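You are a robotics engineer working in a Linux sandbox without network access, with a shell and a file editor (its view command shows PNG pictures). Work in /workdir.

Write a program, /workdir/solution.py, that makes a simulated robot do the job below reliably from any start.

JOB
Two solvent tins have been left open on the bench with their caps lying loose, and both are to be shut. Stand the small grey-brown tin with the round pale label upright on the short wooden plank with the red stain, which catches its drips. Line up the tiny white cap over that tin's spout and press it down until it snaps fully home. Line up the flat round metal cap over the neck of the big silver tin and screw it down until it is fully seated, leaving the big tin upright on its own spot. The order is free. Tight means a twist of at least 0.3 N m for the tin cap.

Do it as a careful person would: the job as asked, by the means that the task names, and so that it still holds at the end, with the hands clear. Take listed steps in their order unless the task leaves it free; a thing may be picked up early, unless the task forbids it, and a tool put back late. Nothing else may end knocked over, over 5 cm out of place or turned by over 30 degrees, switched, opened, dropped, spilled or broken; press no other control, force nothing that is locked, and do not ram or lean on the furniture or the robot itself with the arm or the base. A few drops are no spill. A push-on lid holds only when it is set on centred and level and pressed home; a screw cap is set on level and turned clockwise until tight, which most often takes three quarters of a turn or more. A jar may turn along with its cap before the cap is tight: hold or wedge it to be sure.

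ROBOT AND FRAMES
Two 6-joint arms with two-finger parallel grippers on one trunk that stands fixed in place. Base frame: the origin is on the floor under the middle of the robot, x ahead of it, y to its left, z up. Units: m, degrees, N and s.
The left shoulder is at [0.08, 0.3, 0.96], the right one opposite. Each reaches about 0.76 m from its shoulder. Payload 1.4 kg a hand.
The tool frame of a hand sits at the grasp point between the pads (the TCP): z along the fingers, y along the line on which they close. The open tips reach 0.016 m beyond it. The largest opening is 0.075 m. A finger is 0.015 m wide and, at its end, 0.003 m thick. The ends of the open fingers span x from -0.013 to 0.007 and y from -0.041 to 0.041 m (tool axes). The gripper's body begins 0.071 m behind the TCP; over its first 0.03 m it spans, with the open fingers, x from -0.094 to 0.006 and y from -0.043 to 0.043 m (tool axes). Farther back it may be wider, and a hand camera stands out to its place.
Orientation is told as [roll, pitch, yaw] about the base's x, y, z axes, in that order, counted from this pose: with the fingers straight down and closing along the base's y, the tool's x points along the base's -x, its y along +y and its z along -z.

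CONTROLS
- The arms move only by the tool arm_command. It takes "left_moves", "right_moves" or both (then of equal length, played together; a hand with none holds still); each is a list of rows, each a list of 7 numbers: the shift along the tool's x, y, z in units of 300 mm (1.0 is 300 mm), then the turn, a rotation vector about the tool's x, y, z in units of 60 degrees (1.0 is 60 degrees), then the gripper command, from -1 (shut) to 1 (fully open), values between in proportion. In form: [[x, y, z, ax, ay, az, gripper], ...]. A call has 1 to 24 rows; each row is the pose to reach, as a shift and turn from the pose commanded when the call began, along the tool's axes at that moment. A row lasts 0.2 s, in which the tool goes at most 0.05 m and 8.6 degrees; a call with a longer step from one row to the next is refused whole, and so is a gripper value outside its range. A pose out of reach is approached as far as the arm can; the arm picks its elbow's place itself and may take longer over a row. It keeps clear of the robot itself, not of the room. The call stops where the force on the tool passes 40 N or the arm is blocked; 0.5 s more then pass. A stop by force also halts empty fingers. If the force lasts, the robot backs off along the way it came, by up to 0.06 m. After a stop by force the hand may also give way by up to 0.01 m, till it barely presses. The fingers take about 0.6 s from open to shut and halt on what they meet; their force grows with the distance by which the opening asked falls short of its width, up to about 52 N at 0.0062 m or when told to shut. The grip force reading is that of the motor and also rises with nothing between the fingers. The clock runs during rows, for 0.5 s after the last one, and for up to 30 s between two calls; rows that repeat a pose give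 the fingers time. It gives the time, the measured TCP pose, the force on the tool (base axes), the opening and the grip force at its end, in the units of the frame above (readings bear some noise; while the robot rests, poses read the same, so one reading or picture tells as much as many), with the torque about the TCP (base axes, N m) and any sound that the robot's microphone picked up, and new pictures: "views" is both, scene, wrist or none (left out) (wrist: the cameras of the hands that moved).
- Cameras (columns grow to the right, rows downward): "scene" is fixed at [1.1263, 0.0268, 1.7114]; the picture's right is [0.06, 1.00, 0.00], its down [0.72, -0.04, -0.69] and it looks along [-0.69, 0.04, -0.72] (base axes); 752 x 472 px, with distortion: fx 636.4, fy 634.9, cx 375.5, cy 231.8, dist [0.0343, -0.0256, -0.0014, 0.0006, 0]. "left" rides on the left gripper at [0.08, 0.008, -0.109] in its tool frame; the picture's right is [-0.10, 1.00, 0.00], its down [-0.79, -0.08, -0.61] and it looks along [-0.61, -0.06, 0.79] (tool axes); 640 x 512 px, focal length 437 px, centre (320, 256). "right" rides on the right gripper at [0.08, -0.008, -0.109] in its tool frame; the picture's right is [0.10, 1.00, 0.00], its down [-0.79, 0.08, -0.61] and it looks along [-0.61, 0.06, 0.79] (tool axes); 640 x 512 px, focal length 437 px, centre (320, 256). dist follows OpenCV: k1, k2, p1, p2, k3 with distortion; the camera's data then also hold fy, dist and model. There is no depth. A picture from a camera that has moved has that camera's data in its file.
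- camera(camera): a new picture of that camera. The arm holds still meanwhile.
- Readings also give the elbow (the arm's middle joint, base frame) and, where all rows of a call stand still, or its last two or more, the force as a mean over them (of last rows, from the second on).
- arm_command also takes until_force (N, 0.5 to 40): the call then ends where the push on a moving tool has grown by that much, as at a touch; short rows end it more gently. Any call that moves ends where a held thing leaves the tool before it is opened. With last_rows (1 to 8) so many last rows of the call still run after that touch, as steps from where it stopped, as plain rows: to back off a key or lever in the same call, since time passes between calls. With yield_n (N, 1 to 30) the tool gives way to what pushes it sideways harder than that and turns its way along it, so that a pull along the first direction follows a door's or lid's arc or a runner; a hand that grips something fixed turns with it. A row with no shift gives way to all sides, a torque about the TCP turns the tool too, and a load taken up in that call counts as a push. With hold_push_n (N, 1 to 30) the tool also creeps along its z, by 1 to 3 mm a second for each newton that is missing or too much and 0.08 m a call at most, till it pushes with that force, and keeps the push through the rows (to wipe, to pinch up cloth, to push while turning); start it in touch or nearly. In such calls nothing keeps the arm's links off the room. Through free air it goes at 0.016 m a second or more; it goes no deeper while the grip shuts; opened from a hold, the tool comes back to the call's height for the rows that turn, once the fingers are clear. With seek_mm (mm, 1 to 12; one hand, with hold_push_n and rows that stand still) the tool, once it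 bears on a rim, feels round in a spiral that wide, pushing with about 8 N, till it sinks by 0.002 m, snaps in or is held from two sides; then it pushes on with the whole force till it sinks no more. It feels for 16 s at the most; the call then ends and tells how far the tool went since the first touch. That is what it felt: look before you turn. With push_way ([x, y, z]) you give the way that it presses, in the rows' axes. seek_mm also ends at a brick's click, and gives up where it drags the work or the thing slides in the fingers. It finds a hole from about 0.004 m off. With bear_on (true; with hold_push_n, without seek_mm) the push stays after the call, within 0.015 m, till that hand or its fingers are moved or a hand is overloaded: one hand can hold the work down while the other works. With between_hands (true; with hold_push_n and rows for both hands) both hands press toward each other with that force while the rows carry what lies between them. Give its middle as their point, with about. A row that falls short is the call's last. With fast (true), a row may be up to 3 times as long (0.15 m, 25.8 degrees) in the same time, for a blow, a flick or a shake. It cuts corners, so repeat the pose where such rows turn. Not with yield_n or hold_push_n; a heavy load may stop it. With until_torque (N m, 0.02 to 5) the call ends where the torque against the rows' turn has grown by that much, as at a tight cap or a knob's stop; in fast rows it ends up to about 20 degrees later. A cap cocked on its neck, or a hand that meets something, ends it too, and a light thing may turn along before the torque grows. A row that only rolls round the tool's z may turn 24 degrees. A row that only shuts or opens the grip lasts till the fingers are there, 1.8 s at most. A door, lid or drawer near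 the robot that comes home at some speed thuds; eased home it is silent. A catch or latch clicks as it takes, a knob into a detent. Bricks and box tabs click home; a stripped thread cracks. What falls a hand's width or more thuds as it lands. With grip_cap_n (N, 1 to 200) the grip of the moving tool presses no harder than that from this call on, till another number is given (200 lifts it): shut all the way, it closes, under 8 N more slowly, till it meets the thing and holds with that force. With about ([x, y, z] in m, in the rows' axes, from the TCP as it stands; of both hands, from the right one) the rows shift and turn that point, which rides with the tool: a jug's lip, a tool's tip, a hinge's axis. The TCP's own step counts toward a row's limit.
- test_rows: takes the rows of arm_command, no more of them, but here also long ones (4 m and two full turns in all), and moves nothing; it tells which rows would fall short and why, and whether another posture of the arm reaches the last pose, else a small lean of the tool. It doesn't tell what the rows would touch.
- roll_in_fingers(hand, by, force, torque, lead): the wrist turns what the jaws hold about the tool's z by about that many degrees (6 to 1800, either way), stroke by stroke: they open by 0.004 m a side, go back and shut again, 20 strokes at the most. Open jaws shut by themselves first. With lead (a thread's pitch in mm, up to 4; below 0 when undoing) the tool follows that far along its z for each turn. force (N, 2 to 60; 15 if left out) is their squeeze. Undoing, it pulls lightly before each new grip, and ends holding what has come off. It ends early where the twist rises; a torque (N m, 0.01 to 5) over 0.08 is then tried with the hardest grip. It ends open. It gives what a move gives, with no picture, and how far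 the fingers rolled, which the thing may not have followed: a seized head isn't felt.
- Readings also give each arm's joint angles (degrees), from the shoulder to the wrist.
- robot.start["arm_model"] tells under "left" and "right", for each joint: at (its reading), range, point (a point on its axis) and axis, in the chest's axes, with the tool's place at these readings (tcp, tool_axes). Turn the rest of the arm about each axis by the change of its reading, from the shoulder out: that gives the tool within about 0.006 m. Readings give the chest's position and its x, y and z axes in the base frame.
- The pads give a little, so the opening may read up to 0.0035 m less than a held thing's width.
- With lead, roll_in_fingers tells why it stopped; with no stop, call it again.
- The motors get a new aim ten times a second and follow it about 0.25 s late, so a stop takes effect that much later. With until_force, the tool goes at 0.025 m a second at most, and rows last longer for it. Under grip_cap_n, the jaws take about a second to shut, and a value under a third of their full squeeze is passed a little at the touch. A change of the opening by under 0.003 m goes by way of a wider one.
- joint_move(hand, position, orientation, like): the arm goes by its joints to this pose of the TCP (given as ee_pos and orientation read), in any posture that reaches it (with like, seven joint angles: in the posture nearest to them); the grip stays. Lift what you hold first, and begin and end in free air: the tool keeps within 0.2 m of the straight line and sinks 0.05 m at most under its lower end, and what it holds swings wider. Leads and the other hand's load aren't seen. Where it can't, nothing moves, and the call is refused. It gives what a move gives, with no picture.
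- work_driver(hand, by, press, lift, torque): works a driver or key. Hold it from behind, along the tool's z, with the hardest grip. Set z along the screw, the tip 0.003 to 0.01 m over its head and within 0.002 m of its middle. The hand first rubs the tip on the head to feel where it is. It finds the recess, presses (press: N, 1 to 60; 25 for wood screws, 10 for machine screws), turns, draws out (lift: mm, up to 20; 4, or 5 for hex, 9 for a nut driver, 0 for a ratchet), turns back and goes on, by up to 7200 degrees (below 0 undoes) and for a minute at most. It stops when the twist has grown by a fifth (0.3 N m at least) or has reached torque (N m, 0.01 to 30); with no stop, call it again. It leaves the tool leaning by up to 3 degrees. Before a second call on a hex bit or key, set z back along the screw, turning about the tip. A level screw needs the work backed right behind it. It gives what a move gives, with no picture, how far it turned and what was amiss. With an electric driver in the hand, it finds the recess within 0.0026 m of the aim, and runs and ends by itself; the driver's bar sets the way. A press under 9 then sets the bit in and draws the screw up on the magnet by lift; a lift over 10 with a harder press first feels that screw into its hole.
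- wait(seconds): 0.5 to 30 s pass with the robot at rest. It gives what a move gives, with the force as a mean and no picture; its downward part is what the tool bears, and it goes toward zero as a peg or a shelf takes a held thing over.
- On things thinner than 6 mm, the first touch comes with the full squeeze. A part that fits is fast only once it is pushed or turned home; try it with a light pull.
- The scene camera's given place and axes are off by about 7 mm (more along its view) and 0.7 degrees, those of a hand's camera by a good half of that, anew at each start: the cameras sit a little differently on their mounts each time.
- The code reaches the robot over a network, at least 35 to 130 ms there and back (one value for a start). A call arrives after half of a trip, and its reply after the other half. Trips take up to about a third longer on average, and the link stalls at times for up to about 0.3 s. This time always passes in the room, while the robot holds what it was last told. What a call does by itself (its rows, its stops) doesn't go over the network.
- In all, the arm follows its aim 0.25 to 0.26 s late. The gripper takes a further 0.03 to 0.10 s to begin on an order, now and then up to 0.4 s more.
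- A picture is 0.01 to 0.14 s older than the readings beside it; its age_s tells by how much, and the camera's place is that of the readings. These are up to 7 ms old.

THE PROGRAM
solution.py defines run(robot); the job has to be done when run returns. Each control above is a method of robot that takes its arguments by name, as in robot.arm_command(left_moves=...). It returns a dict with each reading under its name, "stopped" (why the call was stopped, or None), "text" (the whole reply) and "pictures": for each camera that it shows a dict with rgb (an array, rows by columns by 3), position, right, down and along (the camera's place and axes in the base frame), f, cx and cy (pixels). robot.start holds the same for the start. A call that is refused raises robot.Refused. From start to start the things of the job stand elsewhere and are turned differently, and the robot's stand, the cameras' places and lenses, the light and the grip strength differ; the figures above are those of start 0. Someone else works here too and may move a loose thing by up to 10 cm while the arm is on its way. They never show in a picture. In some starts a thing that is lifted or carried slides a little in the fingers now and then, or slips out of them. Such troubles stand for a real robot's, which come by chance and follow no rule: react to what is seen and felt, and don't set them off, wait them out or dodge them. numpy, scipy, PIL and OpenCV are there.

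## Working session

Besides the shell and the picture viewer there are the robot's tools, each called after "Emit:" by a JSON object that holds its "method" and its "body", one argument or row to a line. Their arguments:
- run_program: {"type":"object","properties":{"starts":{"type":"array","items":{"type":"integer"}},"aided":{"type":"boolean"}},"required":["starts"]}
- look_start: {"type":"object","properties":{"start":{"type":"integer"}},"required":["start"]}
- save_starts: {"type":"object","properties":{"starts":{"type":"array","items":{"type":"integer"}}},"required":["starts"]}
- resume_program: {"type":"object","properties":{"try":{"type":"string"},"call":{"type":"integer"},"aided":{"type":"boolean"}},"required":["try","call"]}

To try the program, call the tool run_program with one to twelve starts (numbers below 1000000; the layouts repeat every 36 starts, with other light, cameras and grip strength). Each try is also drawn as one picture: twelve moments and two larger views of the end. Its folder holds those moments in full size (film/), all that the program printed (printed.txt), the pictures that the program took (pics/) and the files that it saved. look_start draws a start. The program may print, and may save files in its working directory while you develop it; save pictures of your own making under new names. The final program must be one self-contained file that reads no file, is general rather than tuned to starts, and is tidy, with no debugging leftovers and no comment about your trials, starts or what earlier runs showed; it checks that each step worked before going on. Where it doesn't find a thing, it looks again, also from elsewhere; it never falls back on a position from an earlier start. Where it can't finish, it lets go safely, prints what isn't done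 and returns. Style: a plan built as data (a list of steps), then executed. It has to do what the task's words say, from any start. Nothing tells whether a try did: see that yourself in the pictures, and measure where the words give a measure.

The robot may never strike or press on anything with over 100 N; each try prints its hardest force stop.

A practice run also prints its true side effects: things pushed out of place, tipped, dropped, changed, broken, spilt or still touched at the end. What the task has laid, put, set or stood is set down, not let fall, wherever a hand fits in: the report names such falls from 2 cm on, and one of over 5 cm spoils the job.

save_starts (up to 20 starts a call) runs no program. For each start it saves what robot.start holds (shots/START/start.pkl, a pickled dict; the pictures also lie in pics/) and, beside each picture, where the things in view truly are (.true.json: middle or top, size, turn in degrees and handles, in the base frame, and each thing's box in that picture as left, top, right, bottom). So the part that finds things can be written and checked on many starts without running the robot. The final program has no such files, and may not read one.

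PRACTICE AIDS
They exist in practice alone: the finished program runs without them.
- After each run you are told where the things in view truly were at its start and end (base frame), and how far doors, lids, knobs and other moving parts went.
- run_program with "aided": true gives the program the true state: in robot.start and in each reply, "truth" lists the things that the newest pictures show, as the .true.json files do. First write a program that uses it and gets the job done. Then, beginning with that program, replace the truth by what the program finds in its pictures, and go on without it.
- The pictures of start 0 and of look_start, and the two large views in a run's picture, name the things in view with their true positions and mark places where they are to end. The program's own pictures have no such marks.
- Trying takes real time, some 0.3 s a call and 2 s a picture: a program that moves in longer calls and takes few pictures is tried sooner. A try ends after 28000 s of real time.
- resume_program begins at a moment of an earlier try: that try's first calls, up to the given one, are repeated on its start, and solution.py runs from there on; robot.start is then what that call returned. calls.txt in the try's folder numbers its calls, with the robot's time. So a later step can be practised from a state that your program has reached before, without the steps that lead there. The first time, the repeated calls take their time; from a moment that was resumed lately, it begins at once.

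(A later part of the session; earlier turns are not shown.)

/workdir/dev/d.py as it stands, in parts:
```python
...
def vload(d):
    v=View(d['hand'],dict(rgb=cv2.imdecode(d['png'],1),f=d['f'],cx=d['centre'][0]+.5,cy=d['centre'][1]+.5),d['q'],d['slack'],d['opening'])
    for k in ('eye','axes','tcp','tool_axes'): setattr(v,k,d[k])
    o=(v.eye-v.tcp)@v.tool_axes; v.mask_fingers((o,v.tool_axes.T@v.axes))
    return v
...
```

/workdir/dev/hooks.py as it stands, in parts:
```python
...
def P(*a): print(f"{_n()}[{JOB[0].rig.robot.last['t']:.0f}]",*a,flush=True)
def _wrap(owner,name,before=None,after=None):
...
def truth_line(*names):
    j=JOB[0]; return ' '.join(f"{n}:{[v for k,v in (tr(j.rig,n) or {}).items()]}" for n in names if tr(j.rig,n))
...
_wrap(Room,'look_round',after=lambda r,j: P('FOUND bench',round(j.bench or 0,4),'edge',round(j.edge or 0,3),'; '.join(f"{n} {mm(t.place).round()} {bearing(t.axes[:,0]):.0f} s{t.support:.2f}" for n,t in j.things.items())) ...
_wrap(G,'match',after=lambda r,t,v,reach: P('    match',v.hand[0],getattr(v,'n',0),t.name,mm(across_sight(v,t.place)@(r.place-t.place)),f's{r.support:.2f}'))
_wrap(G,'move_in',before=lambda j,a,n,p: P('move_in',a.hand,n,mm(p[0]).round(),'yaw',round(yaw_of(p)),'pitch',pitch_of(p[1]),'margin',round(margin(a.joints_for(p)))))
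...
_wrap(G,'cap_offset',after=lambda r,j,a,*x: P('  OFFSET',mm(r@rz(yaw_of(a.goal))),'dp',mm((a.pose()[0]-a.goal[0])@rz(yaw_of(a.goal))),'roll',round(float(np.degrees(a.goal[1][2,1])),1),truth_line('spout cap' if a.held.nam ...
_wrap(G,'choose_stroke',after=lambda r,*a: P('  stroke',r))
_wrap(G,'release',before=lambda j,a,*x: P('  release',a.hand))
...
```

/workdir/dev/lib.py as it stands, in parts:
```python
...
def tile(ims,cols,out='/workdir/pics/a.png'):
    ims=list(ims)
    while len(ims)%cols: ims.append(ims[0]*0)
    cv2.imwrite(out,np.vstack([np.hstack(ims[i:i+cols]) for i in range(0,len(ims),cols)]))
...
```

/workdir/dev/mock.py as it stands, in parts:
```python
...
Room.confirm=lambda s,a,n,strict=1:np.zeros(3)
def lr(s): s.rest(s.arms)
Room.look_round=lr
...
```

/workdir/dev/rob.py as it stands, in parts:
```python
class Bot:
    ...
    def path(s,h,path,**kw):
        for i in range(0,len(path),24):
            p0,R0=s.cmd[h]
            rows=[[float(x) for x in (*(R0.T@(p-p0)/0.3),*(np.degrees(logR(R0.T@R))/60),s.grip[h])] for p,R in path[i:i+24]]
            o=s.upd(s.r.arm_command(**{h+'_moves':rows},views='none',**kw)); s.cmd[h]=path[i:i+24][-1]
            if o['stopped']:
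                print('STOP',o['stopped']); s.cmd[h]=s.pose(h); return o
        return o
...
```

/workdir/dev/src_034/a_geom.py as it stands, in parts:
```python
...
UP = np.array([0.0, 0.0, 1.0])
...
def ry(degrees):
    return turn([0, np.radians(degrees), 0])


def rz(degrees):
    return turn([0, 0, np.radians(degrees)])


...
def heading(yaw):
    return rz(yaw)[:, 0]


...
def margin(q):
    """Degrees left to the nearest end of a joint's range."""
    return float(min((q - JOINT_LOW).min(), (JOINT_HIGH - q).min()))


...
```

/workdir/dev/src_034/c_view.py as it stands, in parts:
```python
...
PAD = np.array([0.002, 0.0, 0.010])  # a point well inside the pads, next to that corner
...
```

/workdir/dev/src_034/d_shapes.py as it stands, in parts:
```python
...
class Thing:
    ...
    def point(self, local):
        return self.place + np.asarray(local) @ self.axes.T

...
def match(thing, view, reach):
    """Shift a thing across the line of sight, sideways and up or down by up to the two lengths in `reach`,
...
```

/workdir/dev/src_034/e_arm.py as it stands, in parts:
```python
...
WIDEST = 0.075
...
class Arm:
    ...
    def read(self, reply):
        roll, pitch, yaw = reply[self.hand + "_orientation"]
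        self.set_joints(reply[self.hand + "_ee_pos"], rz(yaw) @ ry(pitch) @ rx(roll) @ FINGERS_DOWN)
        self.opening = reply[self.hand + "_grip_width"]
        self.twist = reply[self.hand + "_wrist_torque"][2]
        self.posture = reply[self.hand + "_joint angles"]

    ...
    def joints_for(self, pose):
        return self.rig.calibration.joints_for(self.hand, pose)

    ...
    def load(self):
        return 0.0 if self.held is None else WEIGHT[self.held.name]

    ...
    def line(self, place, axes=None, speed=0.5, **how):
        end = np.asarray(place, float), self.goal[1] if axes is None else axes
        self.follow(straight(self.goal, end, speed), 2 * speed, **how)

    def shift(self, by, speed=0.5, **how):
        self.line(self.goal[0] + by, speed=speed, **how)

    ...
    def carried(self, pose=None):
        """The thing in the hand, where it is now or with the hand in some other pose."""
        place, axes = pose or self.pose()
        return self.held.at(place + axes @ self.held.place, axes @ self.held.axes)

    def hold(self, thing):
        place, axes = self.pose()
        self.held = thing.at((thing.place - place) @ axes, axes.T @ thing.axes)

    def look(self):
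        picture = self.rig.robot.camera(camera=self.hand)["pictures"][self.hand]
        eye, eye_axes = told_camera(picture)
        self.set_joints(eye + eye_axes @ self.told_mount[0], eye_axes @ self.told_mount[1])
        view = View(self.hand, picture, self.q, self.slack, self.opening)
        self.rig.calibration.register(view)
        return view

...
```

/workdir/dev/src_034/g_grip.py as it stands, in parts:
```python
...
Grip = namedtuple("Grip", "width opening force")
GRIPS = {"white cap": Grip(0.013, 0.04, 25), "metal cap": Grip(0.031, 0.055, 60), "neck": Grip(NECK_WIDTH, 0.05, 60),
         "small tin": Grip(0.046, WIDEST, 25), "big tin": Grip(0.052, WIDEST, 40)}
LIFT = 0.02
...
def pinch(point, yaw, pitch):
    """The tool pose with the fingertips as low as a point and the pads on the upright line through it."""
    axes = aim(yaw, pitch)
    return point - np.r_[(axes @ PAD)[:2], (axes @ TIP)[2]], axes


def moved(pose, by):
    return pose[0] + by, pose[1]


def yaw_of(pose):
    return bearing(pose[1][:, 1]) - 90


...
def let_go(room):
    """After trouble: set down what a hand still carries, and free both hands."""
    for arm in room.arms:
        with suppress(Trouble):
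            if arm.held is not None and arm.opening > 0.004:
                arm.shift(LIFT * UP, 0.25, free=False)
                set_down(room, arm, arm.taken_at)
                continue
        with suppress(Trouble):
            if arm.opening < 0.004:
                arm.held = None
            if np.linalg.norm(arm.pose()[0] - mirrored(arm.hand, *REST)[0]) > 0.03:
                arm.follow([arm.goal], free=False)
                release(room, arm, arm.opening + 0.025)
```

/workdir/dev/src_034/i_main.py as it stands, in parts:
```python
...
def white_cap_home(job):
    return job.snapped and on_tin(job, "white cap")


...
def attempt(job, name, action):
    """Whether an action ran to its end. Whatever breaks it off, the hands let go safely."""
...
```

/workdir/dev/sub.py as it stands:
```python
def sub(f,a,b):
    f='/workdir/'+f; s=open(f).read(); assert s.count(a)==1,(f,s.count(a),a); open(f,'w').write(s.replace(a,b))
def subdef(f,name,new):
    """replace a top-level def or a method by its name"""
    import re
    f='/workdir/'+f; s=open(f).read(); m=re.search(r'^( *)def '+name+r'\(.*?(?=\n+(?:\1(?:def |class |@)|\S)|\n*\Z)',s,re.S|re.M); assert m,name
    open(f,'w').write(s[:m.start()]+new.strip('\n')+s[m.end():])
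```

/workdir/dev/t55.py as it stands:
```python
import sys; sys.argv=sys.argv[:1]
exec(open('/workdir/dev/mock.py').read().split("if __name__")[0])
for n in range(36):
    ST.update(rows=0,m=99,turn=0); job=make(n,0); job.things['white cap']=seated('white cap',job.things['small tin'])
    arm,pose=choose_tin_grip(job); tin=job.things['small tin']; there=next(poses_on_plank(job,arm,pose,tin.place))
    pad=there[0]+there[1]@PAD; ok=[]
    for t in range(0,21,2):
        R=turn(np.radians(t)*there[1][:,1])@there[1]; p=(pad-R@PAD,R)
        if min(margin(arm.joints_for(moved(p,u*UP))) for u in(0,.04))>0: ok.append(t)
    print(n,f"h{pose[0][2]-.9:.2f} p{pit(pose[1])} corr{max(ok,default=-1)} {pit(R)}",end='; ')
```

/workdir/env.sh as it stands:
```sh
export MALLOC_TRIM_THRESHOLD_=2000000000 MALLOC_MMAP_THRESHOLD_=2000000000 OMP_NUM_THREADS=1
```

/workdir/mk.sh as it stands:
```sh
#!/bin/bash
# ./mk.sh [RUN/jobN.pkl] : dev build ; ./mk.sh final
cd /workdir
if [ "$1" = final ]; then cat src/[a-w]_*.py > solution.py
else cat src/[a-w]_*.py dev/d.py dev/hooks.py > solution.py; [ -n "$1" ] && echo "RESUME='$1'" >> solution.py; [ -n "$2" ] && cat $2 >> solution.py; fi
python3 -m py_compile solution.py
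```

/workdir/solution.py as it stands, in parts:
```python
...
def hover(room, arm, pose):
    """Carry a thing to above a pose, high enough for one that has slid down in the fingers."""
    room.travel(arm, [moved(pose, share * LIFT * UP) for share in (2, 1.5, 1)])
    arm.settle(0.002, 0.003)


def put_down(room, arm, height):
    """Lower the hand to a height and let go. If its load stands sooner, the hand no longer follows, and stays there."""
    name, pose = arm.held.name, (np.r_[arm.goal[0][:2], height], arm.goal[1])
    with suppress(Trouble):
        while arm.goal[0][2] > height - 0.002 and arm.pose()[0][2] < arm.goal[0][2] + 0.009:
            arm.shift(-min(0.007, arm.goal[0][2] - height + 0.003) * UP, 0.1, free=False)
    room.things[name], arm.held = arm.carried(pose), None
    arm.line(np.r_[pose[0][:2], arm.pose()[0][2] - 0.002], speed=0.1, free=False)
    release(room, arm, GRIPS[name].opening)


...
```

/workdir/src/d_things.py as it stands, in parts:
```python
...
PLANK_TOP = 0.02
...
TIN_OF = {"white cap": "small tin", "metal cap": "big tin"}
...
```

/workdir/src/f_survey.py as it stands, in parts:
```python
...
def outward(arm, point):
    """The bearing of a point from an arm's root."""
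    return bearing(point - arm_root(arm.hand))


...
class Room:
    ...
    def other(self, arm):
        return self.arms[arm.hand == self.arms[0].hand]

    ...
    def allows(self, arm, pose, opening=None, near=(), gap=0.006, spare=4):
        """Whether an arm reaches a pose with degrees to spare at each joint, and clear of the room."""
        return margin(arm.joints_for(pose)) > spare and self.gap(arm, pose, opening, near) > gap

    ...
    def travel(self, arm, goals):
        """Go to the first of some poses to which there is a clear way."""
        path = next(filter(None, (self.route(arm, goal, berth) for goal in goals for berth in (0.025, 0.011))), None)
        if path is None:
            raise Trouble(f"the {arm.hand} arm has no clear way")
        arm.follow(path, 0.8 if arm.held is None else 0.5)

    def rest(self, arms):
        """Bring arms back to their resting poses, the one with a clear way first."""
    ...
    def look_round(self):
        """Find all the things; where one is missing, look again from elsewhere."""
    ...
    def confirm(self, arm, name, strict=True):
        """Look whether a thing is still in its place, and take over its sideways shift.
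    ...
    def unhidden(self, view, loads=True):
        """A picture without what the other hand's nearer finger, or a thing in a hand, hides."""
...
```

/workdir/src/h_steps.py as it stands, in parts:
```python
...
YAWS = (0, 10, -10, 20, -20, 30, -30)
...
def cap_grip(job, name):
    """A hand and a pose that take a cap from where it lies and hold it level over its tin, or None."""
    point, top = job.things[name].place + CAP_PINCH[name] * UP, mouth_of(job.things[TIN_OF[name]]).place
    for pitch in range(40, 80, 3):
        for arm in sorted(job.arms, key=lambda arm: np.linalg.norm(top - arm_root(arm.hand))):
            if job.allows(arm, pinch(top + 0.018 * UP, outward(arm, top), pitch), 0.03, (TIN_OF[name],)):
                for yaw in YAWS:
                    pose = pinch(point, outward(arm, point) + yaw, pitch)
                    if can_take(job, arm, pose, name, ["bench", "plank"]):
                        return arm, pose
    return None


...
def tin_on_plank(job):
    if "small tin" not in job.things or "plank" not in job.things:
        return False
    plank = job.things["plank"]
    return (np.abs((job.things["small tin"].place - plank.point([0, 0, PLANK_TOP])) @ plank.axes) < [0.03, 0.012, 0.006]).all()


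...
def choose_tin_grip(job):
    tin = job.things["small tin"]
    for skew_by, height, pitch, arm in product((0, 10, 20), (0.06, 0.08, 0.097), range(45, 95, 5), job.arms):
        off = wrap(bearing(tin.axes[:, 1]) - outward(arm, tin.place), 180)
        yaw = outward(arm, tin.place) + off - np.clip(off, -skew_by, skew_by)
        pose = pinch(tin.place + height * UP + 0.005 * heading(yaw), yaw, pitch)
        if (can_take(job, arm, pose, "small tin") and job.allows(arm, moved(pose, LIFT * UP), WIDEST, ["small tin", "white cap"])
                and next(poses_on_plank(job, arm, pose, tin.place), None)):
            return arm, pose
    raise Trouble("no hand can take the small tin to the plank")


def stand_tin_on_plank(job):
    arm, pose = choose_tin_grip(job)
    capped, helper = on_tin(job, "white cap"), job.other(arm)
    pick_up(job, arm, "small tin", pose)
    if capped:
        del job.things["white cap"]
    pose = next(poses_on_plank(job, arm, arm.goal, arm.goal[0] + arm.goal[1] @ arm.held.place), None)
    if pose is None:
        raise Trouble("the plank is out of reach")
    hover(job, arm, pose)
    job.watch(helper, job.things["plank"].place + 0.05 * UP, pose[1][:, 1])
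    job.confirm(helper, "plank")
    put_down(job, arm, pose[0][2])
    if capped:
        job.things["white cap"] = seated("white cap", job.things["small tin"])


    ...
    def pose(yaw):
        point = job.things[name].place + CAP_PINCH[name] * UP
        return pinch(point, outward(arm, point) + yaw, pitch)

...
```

```bash
cd /workdir && cat > /tmp/e.py <<'EOF'
exec(open('/workdir/dev/sub.py').read())
sub('src/g_grip.py','min(0.007, arm.goal','min(0.005, arm.goal')
sub('src/g_grip.py','''def yaw_of(pose):''','''def tipped(pose, degrees):
    """A pose with the fingers pointing further down, turned about the line on which the pads close."""
    axes = pose[1] @ ry(degrees)
    return pose[0] + (pose[1] - axes) @ PAD, axes


def yaw_of(pose):''')
sub('src/g_grip.py','''    room.travel(arm, [moved(pose, share * LIFT * UP) for share in (2, 1.5, 1)])
''','''    poses = [moved(pose, share * LIFT * UP) for share in (2, 1.5, 1)]
    room.travel(arm, [pose for pose in poses if room.allows(arm, pose, near=["bench", "plank"], gap=0, spare=0)])
''')
sub('src/g_grip.py','''            with suppress(Trouble):
                arm.shift(LIFT * UP, 0.25, free=False)
                room.rest([room.other(arm)])
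            with suppress(Trouble):
                hover(room, arm, arm.taken_at)
            with suppress(Trouble):
                put_down(room, arm, arm.taken_at[0][2])''','''            for move in (partial(arm.shift, LIFT * UP, 0.25, free=False), partial(room.rest, [room.other(arm)]),
                         partial(hover, room, arm, arm.taken_at), partial(put_down, room, arm, arm.taken_at[0][2])):
                with suppress(Trouble):
                    move()''')
sub('src/h_steps.py','''            if job.allows(arm, pinch(top + 0.018 * UP, outward(arm, top), pitch), 0.03, (TIN_OF[name],)):
''','''            farthest = top + 0.018 * UP + 0.005 * heading(outward(arm, top))
            if job.allows(arm, pinch(farthest, outward(arm, top), pitch), 0.03, (TIN_OF[name],)):
''')
subdef('src/h_steps.py','poses_on_plank','''
def poses_on_plank(job, arm, pose, foot, reserve=0):
    """Poses that stand a tin, whose foot is at `foot` while the hand is in `pose`, on the middle of the plank,
    with reach in reserve to tip the hand by some degrees."""
    middle = job.things["plank"].point([0, 0, PLANK_TOP])
    for yaw in YAWS:
        swing = rz(outward(arm, middle) + yaw - yaw_of(pose))
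        there = middle + swing @ (pose[0] - foot), swing @ pose[1]
        if margin(arm.joints_for(tipped(moved(there, 2 * LIFT * UP), reserve))) > 0 and all(
                job.allows(arm, moved(there, up * UP), WIDEST, ["plank", "small tin"]) for up in (0, LIFT)):
            yield there
''')
sub('src/h_steps.py','''    for skew_by, height, pitch, arm in product((0, 10, 20), (0.06, 0.08, 0.097), range(45, 95, 5), job.arms):
''','''    for skew_by, height, reserve, pitch, arm in product((0, 10, 20), (0.06, 0.08, 0.097), (14, 7, 0), range(45, 95, 5), job.arms):
''')
sub('src/h_steps.py','next(poses_on_plank(job, arm, pose, tin.place), None)','next(poses_on_plank(job, arm, pose, tin.place, reserve), None)')
sub('src/h_steps.py','''def stand_tin_on_plank(job):''','''def swing_in_fingers(job, arm):
    """By how many degrees the foot of the held tin has swung outward, as the other hand's camera sees it."""
    view = job.unhidden(job.other(arm).look(), loads=False)
    guesses = {swing: arm.carried(moved(tipped(arm.pose(), -swing), -0.015 * UP)) for swing in range(-20, 21, 2)}
    return max(guesses, key=lambda swing: match(guesses[swing], view, (0.006, 0.02)).support)


def hang_upright(job, arm):
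    """A tin that slides in the fingers may swing as well: tip the hand to make up for that, as far as it reaches."""
    for _ in range(3):
        swing = swing_in_fingers(job, arm)
        tips = [by for by in np.linspace(swing, 0, 6)
                if abs(by) > 3 and job.allows(arm, tipped(arm.goal, by), near=["plank"], spare=-1)]
        if not tips:
            return
        arm.hold(arm.carried(tipped(arm.pose(), -tips[0])))
        arm.line(*tipped(arm.goal, tips[0]), speed=0.2)


def stand_tin_on_plank(job):''')
sub('src/h_steps.py','''    job.confirm(helper, "plank")
''','''    job.confirm(helper, "plank")
    hang_upright(job, arm)
''')
sub('dev/mock.py','def lr(s)','swing_in_fingers=lambda j,a:0\ndef lr(s)')
sub('dev/hooks.py',"_wrap(G,'choose_stroke'","_wrap(G,'swing_in_fingers',after=lambda r,j,a: P('  SWING',r,truth_line('naphtha tin')))\n_wrap(G,'choose_stroke'")
sub('dev/hooks.py',"""_wrap(G,'match',after=lambda r,t,v,reach: P(""","""_wrap(G,'match',after=lambda r,t,v,reach: reach[1]==.02 or P(""")
EOF
python3 /tmp/e.py; . env.sh; python3 dev/t55.py; (timeout 500 python3 dev/mock.py "range(0,36,2)" "[-.02,.02]" > /tmp/m1.txt & timeout 500 python3 dev/mock.py "range(1,36,2)" "[-.02,.02]" > /tmp/m2.txt; wait); cat /tmp/m1.txt /tmp/m2.txt | sed -E 's/ ([-+]0.0.).*\|/ \1|/; s/ [0-9]+s +$//' | tr '\n' ';'
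```

```text
0 h0.07 p65 corr16 45; 1 h0.07 p65 corr14 45; 2 h0.07 p50 corr20 30; 3 h0.07 p60 corr20 40; 4 h0.07 p55 corr14 35; 5 h0.07 p45 corr20 25; 6 h0.07 p60 corr6 40; 7 h0.07 p50 corr14 30; 8 h0.07 p65 corr18 45; 9 h0.07 p65 corr0 45; 10 h0.07 p60 corr20 40; 11 h0.07 p60 corr20 40; 12 h0.07 p50 corr20 30; 13 h0.07 p45 corr18 25; 14 h0.07 p45 corr20 25; 15 h0.07 p65 corr16 45; 16 h0.07 p45 corr20 25; 17 h0.07 p65 corr10 45; 18 h0.07 p45 corr20 25; 19 h0.07 p50 corr20 30; 20 h0.07 p45 corr16 25; 21 h0.07 p50 corr16 30; 22 h0.07 p60 corr16 40; 23 h0.07 p60 corr18 40; 24 h0.07 p50 corr20 30; 25 h0.07 p55 corr16 35; 26 h0.07 p45 corr20 25; 27 h0.07 p45 corr20 25; 28 h0.07 p55 corr18 35; 29 h0.07 p55 corr20 35; 30 h0.07 p50 corr20 30; 31 h0.09 p70 corr20 50; 32 h0.07 p65 corr14 45; 33 h0.07 p50 corr16 30; 34 h0.07 p55 corr16 35; 35 h0.07 p50 corr20 30; 0 -0.02|m9;0 +0.02|m9;2 -0.02|m4;2 +0.02|m4;4 -0.02|m11;4 +0.02|m2;6 -0.02|m11;6 +0.02|m10;8 -0.02|m9;8 +0.02|m10;10 -0.02|m4;10 +0.02|m-1;12 -0.02|m8;12 +0.02|m11;14 -0.02|m11;14 +0.02|m11;16 -0.02|m5;16 +0.02|m7;18 -0.02|m5;18 +0.02|m7;20 -0.02|m11;20 +0.02|m4;22 -0.02|m4;22 +0.02|m-1;24 -0.02|m4;24 +0.02|m4;26 -0.02|m7;26 +0.02|m11;28 -0.02|m11;28 +0.02|m6;30 -0.02|m4;30 +0.02|m4;32 -0.02|m9;32 +0.02|m9;34 -0.02|m10;34 +0.02|m7;1 -0.02|m11;1 +0.02|m9;3 -0.02|m4;3 +0.02|m-1;5 -0.02|m11;5 +0.02|m11;7 -0.02|m9;7 +0.02|m5;9 -0.02|m11;9 +0.02|m8;11 -0.02|m4;11 +0.02|m-1;13 -0.02|m11;13 +0.02|m11;15 -0.02|m4;15 +0.02|m8;17 -0.02|m11;17 +0.02|m-1;19 -0.02|m4;19 +0.02|m4;21 -0.02|m4;21 +0.02|m4;23 -0.02|m10;23 +0.02|m7;25 -0.02|m11;25 +0.02|m2;27 -0.02|m3;27 +0.02|m11;29 -0.02|m11;29 +0.02|m6;31 -0.02|m5;31 +0.02|m3;33 -0.02|m9;33 +0.02|m5;35 -0.02|m4;35 +0.02|m4;
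```

```bash
cd /workdir; cat > dev/x1.py <<'EOF'
def experiment(job):
    attempt(job,'stand',stand_tin_on_plank); job.look_round()
    print('EXP',tin_on_plank(job),white_cap_home(job))
EOF
./mk.sh 034_start5029/job88.pkl dev/x1.py
```

```text
(no output)
```

Emit:
{"method": "resume_program", "body": {
  "try": "034_start5029",
  "call": 88,
  "aided": true
}}

```text
start 5029: the program ran to its end; ended at 266 s after 71 calls; force stops 0; side effects: none; picture: runs/038_start5029/film.png
truly, at the start (base frame, m): naphtha tin middle [0.62, 0.03, 0.962], turned -90.0 degrees; finish test plank middle [0.611, 0.226, 0.91], turned -89.0 degrees; thinner tin middle [0.64, -0.17, 0.993], turned -90.0 degrees; spout cap middle [0.57, 0.1, 0.908], turned -90.0 degrees; tin cap middle [0.58, -0.07, 0.906], turned -90.0 degrees; nine volt battery middle [0.81, 0.185, 0.924], turned -90.0 degrees; grimy bridge cover middle [0.825, 0.35, 0.908], turned -78.0 degrees; spare pickup middle [0.83, 0.25, 0.908], turned -82.0 degrees
truly, at the end (base frame, m): naphtha tin middle [0.628, 0.037, 0.962], turned -93.0 degrees; finish test plank middle [0.611, 0.226, 0.91], turned -89.0 degrees; thinner tin middle [0.64, -0.17, 0.993], turned -90.0 degrees; tin cap middle [0.58, -0.07, 0.906], turned -90.0 degrees
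Trouble with 'stand': a move was stopped: stopped in row 8 (left hand): the held thing left the tool; the commanded pose is now th
EXP False False
```

```bash
cd /workdir && cut -c1-200 runs/038_start5029/log.txt; ./mk.sh 037_start20023/job90.pkl dev/x1.py
```

```text
88[156] move_in left small tin [626.  36. 971.] yaw 0 pitch 55 margin 30
91[161]     match l 91 small tin [-0.6 -1.1] s0.66
93[163]     match l 93 small tin [ 0.2 -1.4] s0.55
95[168]   grasp small tin 0.046 F 22.1 dp [ 0.2 -0.5 -2. ]
Trouble with 'stand': a move was stopped: stopped in row 8 (left hand): the held thing left the tool; the commanded pose is now the measured one.
103[179]     ~ l F 0.0 yaw 0 dp [ 1.8 -2.3  2.2] dR [-0.5 -0.5 -0.3] T -0.05 w 0.0 f [-12.5, 8.6, -5.3]
103[179]   release left
105[183]     ~ l F 0.0 yaw 0 dp [-0.6  1.3 -6.8] dR [ 0.6  1.  -0.4] T -0.06 w 0.0752 f [5.4, -4.9, 2.3]
159[266] FOUND bench 0.8966 edge 0.494 big tin [ 652. -165.  896.] -90 s0.49; small tin [637.  43. 897.] 85 s0.51; plank [617. 231. 896.] 91 s0.56; metal cap [590. -65. 896.] 0 s0.67
EXP False False
```

Emit:
{"method": "resume_program", "body": {
  "try": "037_start20023",
  "call": 90,
  "aided": true
}}

```text
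start 20023: the program ran to its end; ended at 244 s after 52 calls; force stops 0; side effects: none; picture: runs/039_start20023/film.png
truly, at the start (base frame, m): naphtha tin middle [0.62, 0.08, 0.962], turned -90.0 degrees; finish test plank middle [0.589, 0.405, 0.91], turned 15.0 degrees; thinner tin middle [0.64, -0.12, 0.993], turned -90.0 degrees; spout cap middle [0.57, 0.15, 0.908], turned -90.0 degrees; tin cap middle [0.58, -0.02, 0.906], turned -90.0 degrees
truly, at the end (base frame, m): naphtha tin middle [0.586, 0.408, 0.982], turned -80.0 degrees; finish test plank middle [0.589, 0.405, 0.91], turned 15.0 degrees; thinner tin middle [0.64, -0.12, 0.993], turned -90.0 degrees; spout cap middle [0.586, 0.408, 1.04], turned -85.0 degrees
truly, parts that move: cleaner start button slides from 0 (shut) to 3 (open) mm: -0 at the start, -0 to -0 on the way, -0 at the end
EXP True True
```

```bash
cd /workdir && cut -c1-200 runs/039_start20023/log.txt
```

```text
90[152] move_in left small tin [615.  87. 972.] yaw -2 pitch 50 margin 37
93[157]     match l 93 small tin [ 0.8 -0.5] s0.44
95[159]     match l 95 small tin [ 0.4 -1.4] s0.39
100[166]   grasp small tin 0.0463 F 22.7 dp [-0.4 -1.1 -3.1]
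106[189]   watch right [ 556.  284. 1021.] yaw 71 pitch 88
107[189]     match r 107 plank [ 1.9 -0.1] s0.68
108[189]   SWING 8 naphtha tin:[[0.588, 0.408, 0.999], -80.0, 9, [0.934, 1.064]]
110[192]   SWING 0 naphtha tin:[[0.587, 0.407, 1.0], -80.0, 2, [0.937, 1.064]]
111[194]     ~ l F 0.0 yaw 12 dp [ 0.5  0.2 -3. ] dR [-0.1  0.2  0.1] T 0.01 w 0.0473 f [5.1, 0.7, 0.1]
112[195]     ~ l F 0.0 yaw 12 dp [ 0.4  0.5 -0.9] dR [-0.1  0.1  0.1] T -0.04 w 0.0473 f [7.4, 0.5, 1.4]
113[196]     ~ l F 0.0 yaw 12 dp [0.4 0.1 0.4] dR [ 0.  -0.3  0.2] T -0.04 w 0.0473 f [6.2, 1.5, 0.8]
114[197]     ~ l F 0.0 yaw 12 dp [1.3 0.6 3.9] dR [ 0.2 -0.4  0. ] T -0.04 w 0.0473 f [3.5, 0.7, -2.4]
115[198]     ~ l F 0.0 yaw 12 dp [1.7 0.7 8.2] dR [ 0.4 -1.2 -0. ] T -0.01 w 0.0473 f [5.5, 1.2, 2.5]
116[200]     ~ l F 0.0 yaw 12 dp [ 4.5  1.8 12. ] dR [ 0.8 -2.5  0.2] T -0.04 w 0.0473 f [6.7, 1.8, 2.2]
117[201]     ~ l F 0.0 yaw 12 dp [2.2 0.6 1.1] dR [ 0.2 -0.5  0. ] T 0.04 w 0.0473 f [-7.4, -0.7, -3.6]
117[201]   release left
119[204]     ~ l F 0.0 yaw 12 dp [0.  0.7 0.6] dR [-0.2  0.1 -0. ] T 0.0 w 0.0749 f [5.3, 0.5, 2.3]
142[244] FOUND bench 0.8977 edge 0.484 big tin [ 640. -114.  897.] -89 s0.51; small tin [580. 415. 918.] 99 s0.44; plank [583. 411. 898.] 16 s0.56; metal cap [578. -14. 898.] 0 s0.69; white cap [ 580.
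EXP True True
```

```bash
cd /workdir && . env.sh; sed -n 1,200p runs/038_start5029/calls.txt | sed -n '86,108p' | tr '\n' ';'; cat > dev/t57.py <<'EOF'
exec(open('/workdir/dev/lib.py').read())
ims=[]
for f in sorted(glob.glob('/workdir/runs/038_start5029/v*.pkl'))[:8]:
    d=pickle.load(open(f,'rb')); v=vload(d); T=d['truth'] or []; T=T['things'] if isinstance(T,dict) else T
    print(f[-14:],[(t['name'],t['centre'],t.get('tilt')) for t in T if t['name'] in('spout cap','naphtha tin')])
    ims.append(cv2.resize(v.rgb[::-1,::-1,::-1],(400,320)))
tile(ims,4)
EOF
python3 dev/t57.py
```

```text
86 149.6 s camera;87 150.1 s camera;88 155.6 s arm_command;89 156.4 s arm_command;90 161.4 s arm_command;91 161.5 s camera;92 162.9 s arm_command;93 163.0 s camera;94 165.0 s arm_command;95 168.0 s arm_command;96 169.8 s arm_command;97 172.1 s arm_command;98 173.0 s joint_move;99 174.4 s arm_command;100 175.6 s arm_command;101 176.3 s arm_command;102 177.2 s arm_command;103 178.8 s arm_command;104 180.0 s arm_command;105 182.8 s arm_command;106 187.8 s arm_command;107 188.6 s joint_move;108 189.4 s arm_command;/v091_left.pkl [('naphtha tin', [0.62, 0.03, 0.962], 0), ('spout cap', [0.783, -0.034, 0.907], 90)]
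/v093_left.pkl [('naphtha tin', [0.62, 0.03, 0.962], 0), ('spout cap', [0.783, -0.034, 0.907], 90)]
/v110_left.pkl [('naphtha tin', [0.628, 0.037, 0.962], 0)]
v111_right.pkl [('naphtha tin', [0.628, 0.037, 0.962], 0)]
/v113_left.pkl [('naphtha tin', [0.628, 0.037, 0.962], 0)]
v114_right.pkl [('naphtha tin', [0.628, 0.037, 0.962], 0)]
/v116_left.pkl [('naphtha tin', [0.628, 0.037, 0.962], 0)]
v117_right.pkl [('naphtha tin', [0.628, 0.037, 0.962], 0)]
```

View /workdir/pics/a.png

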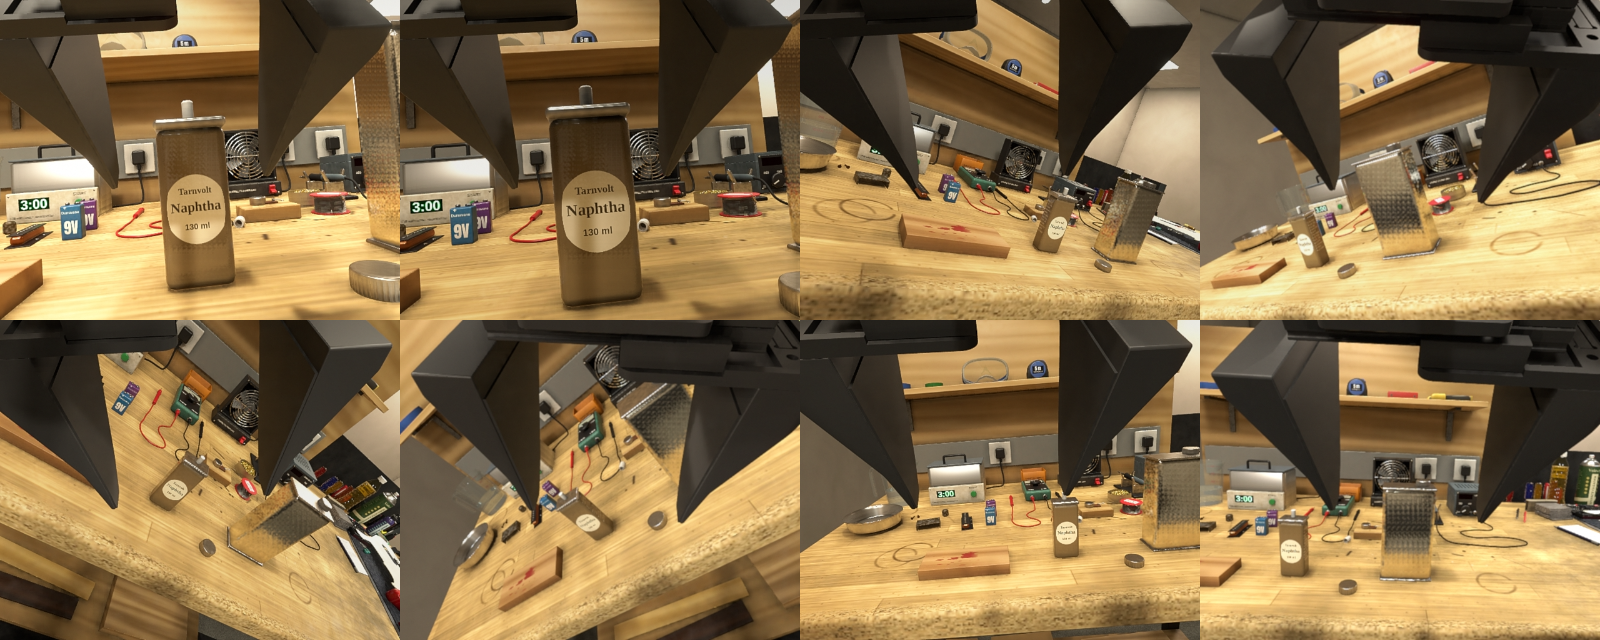

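View /workdir/runs/038_start5029/film.png

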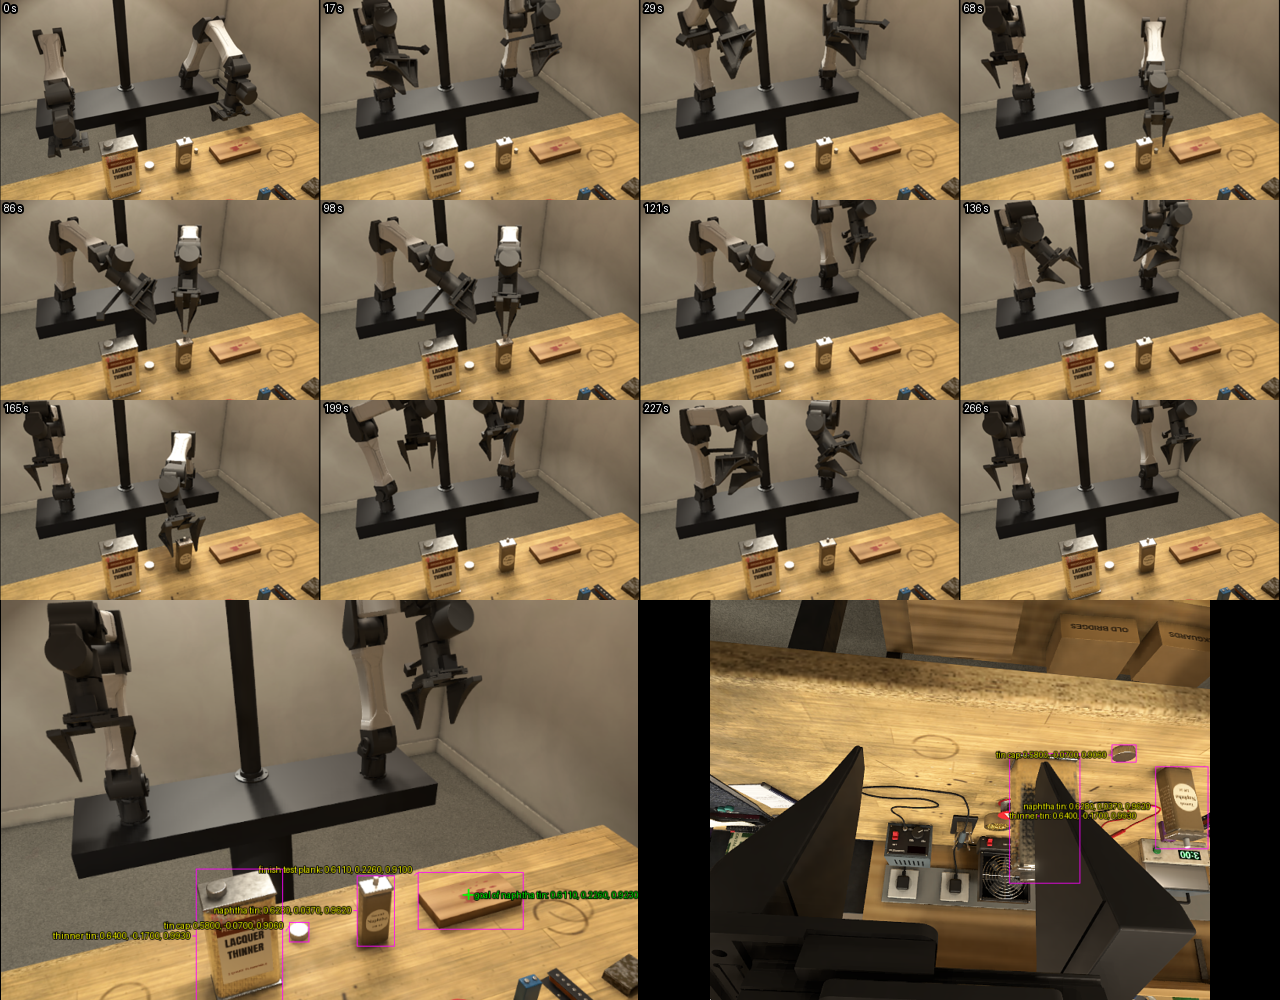

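```bash
cd /workdir && cat > dev/x1.py <<'EOF'
def experiment(job):
    GRIPS['small tin']=Grip(0.046,WIDEST,60)
    attempt(job,'stand',stand_tin_on_plank)
EOF
./mk.sh 037_start20023/job90.pkl dev/x1.py
```

```text
(no output)
```

Emit:
{"method": "resume_program", "body": {
  "try": "037_start20023",
  "call": 90,
  "aided": true
}}

```text
start 20023: the program ran to its end; ended at 201 s after 29 calls; force stops 0; side effects: none; picture: runs/040_start20023/film.png
truly, at the start (base frame, m): naphtha tin middle [0.62, 0.08, 0.962], turned -90.0 degrees; finish test plank middle [0.589, 0.405, 0.91], turned 15.0 degrees; thinner tin middle [0.64, -0.12, 0.993], turned -90.0 degrees; spout cap middle [0.57, 0.15, 0.908], turned -90.0 degrees; tin cap middle [0.58, -0.02, 0.906], turned -90.0 degrees
truly, at the end (base frame, m): naphtha tin middle [0.594, 0.407, 0.982], turned -78.0 degrees; finish test plank middle [0.589, 0.405, 0.91], turned 15.0 degrees; thinner tin middle [0.64, -0.12, 0.993], turned -90.0 degrees; spout cap middle [0.594, 0.407, 1.04], turned -83.0 degrees; nine volt battery middle [0.81, 0.235, 0.924], turned -90.0 degrees; spare pickup middle [0.83, 0.3, 0.908], turned -82.0 degrees; tin cap middle [0.58, -0.02, 0.906], turned -90.0 degrees; nine volt battery middle [0.87, 0.235, 0.924], turned -80.0 degrees; red probe lead middle [0.853, 0.145, 0.903]; parts dish middle [0.85, 0.55, 0.921], turned -90.0 degrees; grimy knob middle [0.9, 0.37, 0.91], turned -90.0 degrees; wiring block middle [0.83, -0.035, 0.916], turned -90.0 degrees
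truly, parts that move: cleaner start button slides from 0 (shut) to 3 (open) mm: -0 at the start, -0 to -0 on the way, -0 at the end
```

```bash
cd /workdir && cut -c1-200 runs/040_start20023/log.txt | grep -v "~"; ./mk.sh 034_start5029/job88.pkl dev/x1.py
```

```text
90[152] move_in left small tin [615.  87. 972.] yaw -2 pitch 50 margin 37
93[157]     match l 93 small tin [ 0.9 -1.1] s0.41
95[159]     match l 95 small tin [-0.  1.] s0.39
100[165]   grasp small tin 0.0461 F 50.1 dp [ 2.1 -1.3  3.7]
105[187]   watch right [ 556.  284. 1021.] yaw 71 pitch 88
106[187]     match r 106 plank [ 1.4 -0.8] s0.67
107[187]   SWING 2 naphtha tin:[[0.59, 0.408, 1.02], -77.0, 0, [0.957, 1.083]]
117[197]   release left
```

Emit:
{"method": "resume_program", "body": {
  "try": "034_start5029",
  "call": 88,
  "aided": true
}}

```text
start 5029: the program ran to its end; ended at 202 s after 29 calls; force stops 0; side effects: none; picture: runs/041_start5029/film.png
truly, at the start (base frame, m): naphtha tin middle [0.62, 0.03, 0.962], turned -90.0 degrees; finish test plank middle [0.611, 0.226, 0.91], turned -89.0 degrees; thinner tin middle [0.64, -0.17, 0.993], turned -90.0 degrees; spout cap middle [0.57, 0.1, 0.908], turned -90.0 degrees; tin cap middle [0.58, -0.07, 0.906], turned -90.0 degrees; nine volt battery middle [0.81, 0.185, 0.924], turned -90.0 degrees; grimy bridge cover middle [0.825, 0.35, 0.908], turned -78.0 degrees; spare pickup middle [0.83, 0.25, 0.908], turned -82.0 degrees
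truly, at the end (base frame, m): naphtha tin middle [0.617, 0.226, 0.982], turned -97.0 degrees; finish test plank middle [0.611, 0.226, 0.91], turned -89.0 degrees; thinner tin middle [0.64, -0.17, 0.993], turned -90.0 degrees; tin cap middle [0.58, -0.07, 0.906], turned -90.0 degrees; nine volt battery middle [0.81, 0.185, 0.924], turned -90.0 degrees; spout cap middle [0.783, -0.034, 0.907], turned 69.0 degrees; red probe lead middle [0.853, 0.095, 0.903]; spare pickup middle [0.83, 0.25, 0.908], turned -82.0 degrees; nine volt battery middle [0.87, 0.185, 0.924], turned -80.0 degrees; grimy bridge cover middle [0.825, 0.35, 0.908], turned -78.0 degrees; wiring block middle [0.83, -0.085, 0.916], turned -90.0 degrees; grimy knob middle [0.9, 0.32, 0.91], turned -90.0 degrees; solder spool middle [0.82, -0.18, 0.917], turned -150.0 degrees; red test probe middle [0.996, 0.125, 0.905], turned -90.0 degrees; parts dish middle [0.85, 0.5, 0.921], turned -90.0 degrees
truly, parts that move: cleaner start button slides from 0 (shut) to 3 (open) mm: -0 at the start, -0 to -0 on the way, -0 at the end
```

```bash
cd /workdir && cut -c1-200 runs/041_start5029/log.txt | grep -v "~"
```

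```text
88[156] move_in left small tin [626.  36. 971.] yaw 0 pitch 55 margin 30
91[161]     match l 91 small tin [-0.6 -1.2] s0.62
93[163]     match l 93 small tin [ 0.5 -1.2] s0.53
98[169]   grasp small tin 0.0456 F 57.5 dp [ 0.3  1.  -0.4]
103[187]   watch right [ 611.  131. 1022.] yaw 71 pitch 72
104[187]     match r 104 plank [-1.4 -2. ] s0.67
105[187]   SWING 2 naphtha tin:[[0.612, 0.226, 1.018], -98.0, 2, [0.955, 1.081]]
115[199]   release left
```

```bash
cd /workdir; cat > dev/t58.py <<'EOF'
import re,glob,sys,os
for cap in('white cap','metal cap'):
  out=[]
  for run in sorted(glob.glob('/workdir/runs/0[234]*_*')):
    if int(run.split('/')[-1][:3])<28 or not os.path.exists(run+'/log.txt'): continue
    L=open(run+'/log.txt').read()
    z=[float(m[1]) for m in re.finditer(r'match . \d+ '+cap+r' \[ *\S+ +([-\d.]+) *\] s\S+\n.*match . \d+ '+cap,L)]
    if z: out.append((round(min(z[-1],z[0]),1),run.split('/')[-1],z[0],z[-1]))
  print(cap,len(out),sorted(out)[:7],'median',sorted(out)[len(out)//2][0])
EOF
python3 dev/t58.py; ./mk.sh 037_start20038/job86.pkl dev/x1.py
```

```text
white cap 71 [(-1.1, '037_start20035', -1.1, 1.2), (-1.0, '037_start20047', -0.8, -1.0), (-0.8, '034_start12078', 0.1, -0.8), (-0.6, '036_start20025', -0.6, 1.2), (-0.5, '028_start319', -0.5, -0.5), (-0.5, '032_start503', -0.5, 0.8), (-0.4, '032_start499', -0.4, 1.6)] median -0.0
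metal cap 68 [(-3.2, '031_start445', -0.4, -3.2), (-2.2, '037_start20041', -0.5, -2.2), (-1.3, '032_start5530', -1.3, -0.7), (-1.2, '029_start438', -1.2, -0.2), (-1.2, '037_start20017', -1.2, -0.8), (-1.2, '037_start20020', -1.2, -0.7), (-1.1, '029_start388', -1.0, -1.1)] median -0.6
```

Emit:
{"method": "resume_program", "body": {
  "try": "037_start20038",
  "call": 86,
  "aided": true
}}

```text
start 20038: the program ran to its end; ended at 206 s after 27 calls; force stops 0; side effects: none; picture: runs/042_start20038/film.png
truly, at the start (base frame, m): naphtha tin middle [0.62, -0.02, 0.962], turned -90.0 degrees; finish test plank middle [0.641, 0.304, 0.91], turned 90.0 degrees; thinner tin middle [0.64, -0.22, 0.993], turned -90.0 degrees; tin cap middle [0.58, -0.12, 0.906], turned -90.0 degrees; spout cap middle [0.57, 0.05, 0.908], turned -90.0 degrees; grimy bridge cover middle [0.825, 0.3, 0.908], turned -78.0 degrees; solder spool middle [0.82, -0.23, 0.917], turned -150.0 degrees; spare pickup middle [0.83, 0.2, 0.908], turned -82.0 degrees; nine volt battery middle [0.81, 0.135, 0.924], turned -90.0 degrees
truly, at the end (base frame, m): naphtha tin middle [0.647, 0.307, 0.982], turned -89.0 degrees; finish test plank middle [0.641, 0.304, 0.91], turned 91.0 degrees; thinner tin middle [0.64, -0.22, 0.993], turned -90.0 degrees; spout cap middle [0.647, 0.307, 1.04], turned -89.0 degrees; nine volt battery middle [0.81, 0.135, 0.924], turned -90.0 degrees; spare pickup middle [0.83, 0.2, 0.908], turned -82.0 degrees; grimy bridge cover middle [0.825, 0.3, 0.908], turned -78.0 degrees; nine volt battery middle [0.87, 0.135, 0.924], turned -80.0 degrees; red probe lead middle [0.853, 0.045, 0.903]; grimy knob middle [0.9, 0.27, 0.91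], turned -90.0 degrees; parts dish middle [0.85, 0.45, 0.921], turned -90.0 degrees; tin cap middle [0.58, -0.12, 0.906], turned -90.0 degrees; black probe lead middle [0.855, -0.052, 0.903]; cleaner start button middle [1.003, 0.195, 0.932], slid to -0.0 (shut 0.0, open 0.003); red test probe middle [0.996, 0.075, 0.905], turned -90.0 degrees; wiring block middle [0.83, -0.135, 0.916], turned -90.0 degrees
truly, parts that move: cleaner start button slides from 0 (shut) to 3 (open) mm: -0 at the start, -0 to -0 on the way, -0 at the end; ultrasonic cleaner lid turns from 0 (shut) to 98 (open) degrees: -0 at the start, -0 to -0 on the way, -0 at the end
```

```bash
cd /workdir && cut -c1-200 runs/042_start20038/log.txt | grep -v "~"
```

```text
86[152] move_in left small tin [610. -14. 971.] yaw 0 pitch 60 margin 27
89[158]     match l 89 small tin [-0.3  0.7] s0.44
91[160]     match l 91 small tin [0.5 0.2] s0.39
93[164]   grasp small tin 0.0456 F 54.0 dp [-0.1 -0.2 -0.4]
99[187]   watch right [ 612.  204. 1010.] yaw 75 pitch 87
100[187]     match r 100 plank [ 0.8 -1.6] s0.68
101[187]   SWING 10 naphtha tin:[[0.646, 0.306, 1.002], -89.0, 11, [0.937, 1.067]]
103[192]   SWING 0 naphtha tin:[[0.641, 0.303, 1.005], -90.0, 2, [0.942, 1.068]]
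111[203]   release left
```

```bash
cd /workdir && python3 - <<'EOF'
exec(open('/workdir/dev/sub.py').read())
sub('src/g_grip.py','Grip(0.046, WIDEST, 25)','Grip(0.046, WIDEST, 60)')
s=open('dev/summ.py').read().replace("""                m=re.search(r'plank \\[.*\\n.*~ . F 0.0 .* dp \\[ *(\\S+) +(\\S+) +([-\\d.]+)',T); out.append('stand:'+(f'{m[1]},{m[3]}' if m else '?'))""","""                out.append('stand:'+','.join(re.findall(r'SWING (\\S+)',T))+f"/{len(re.findall('~ . F 0.0',T))-2}st")""")
open('dev/summ.py','w').write(s)
EOF
./mk.sh
```

```text
(no output)
```

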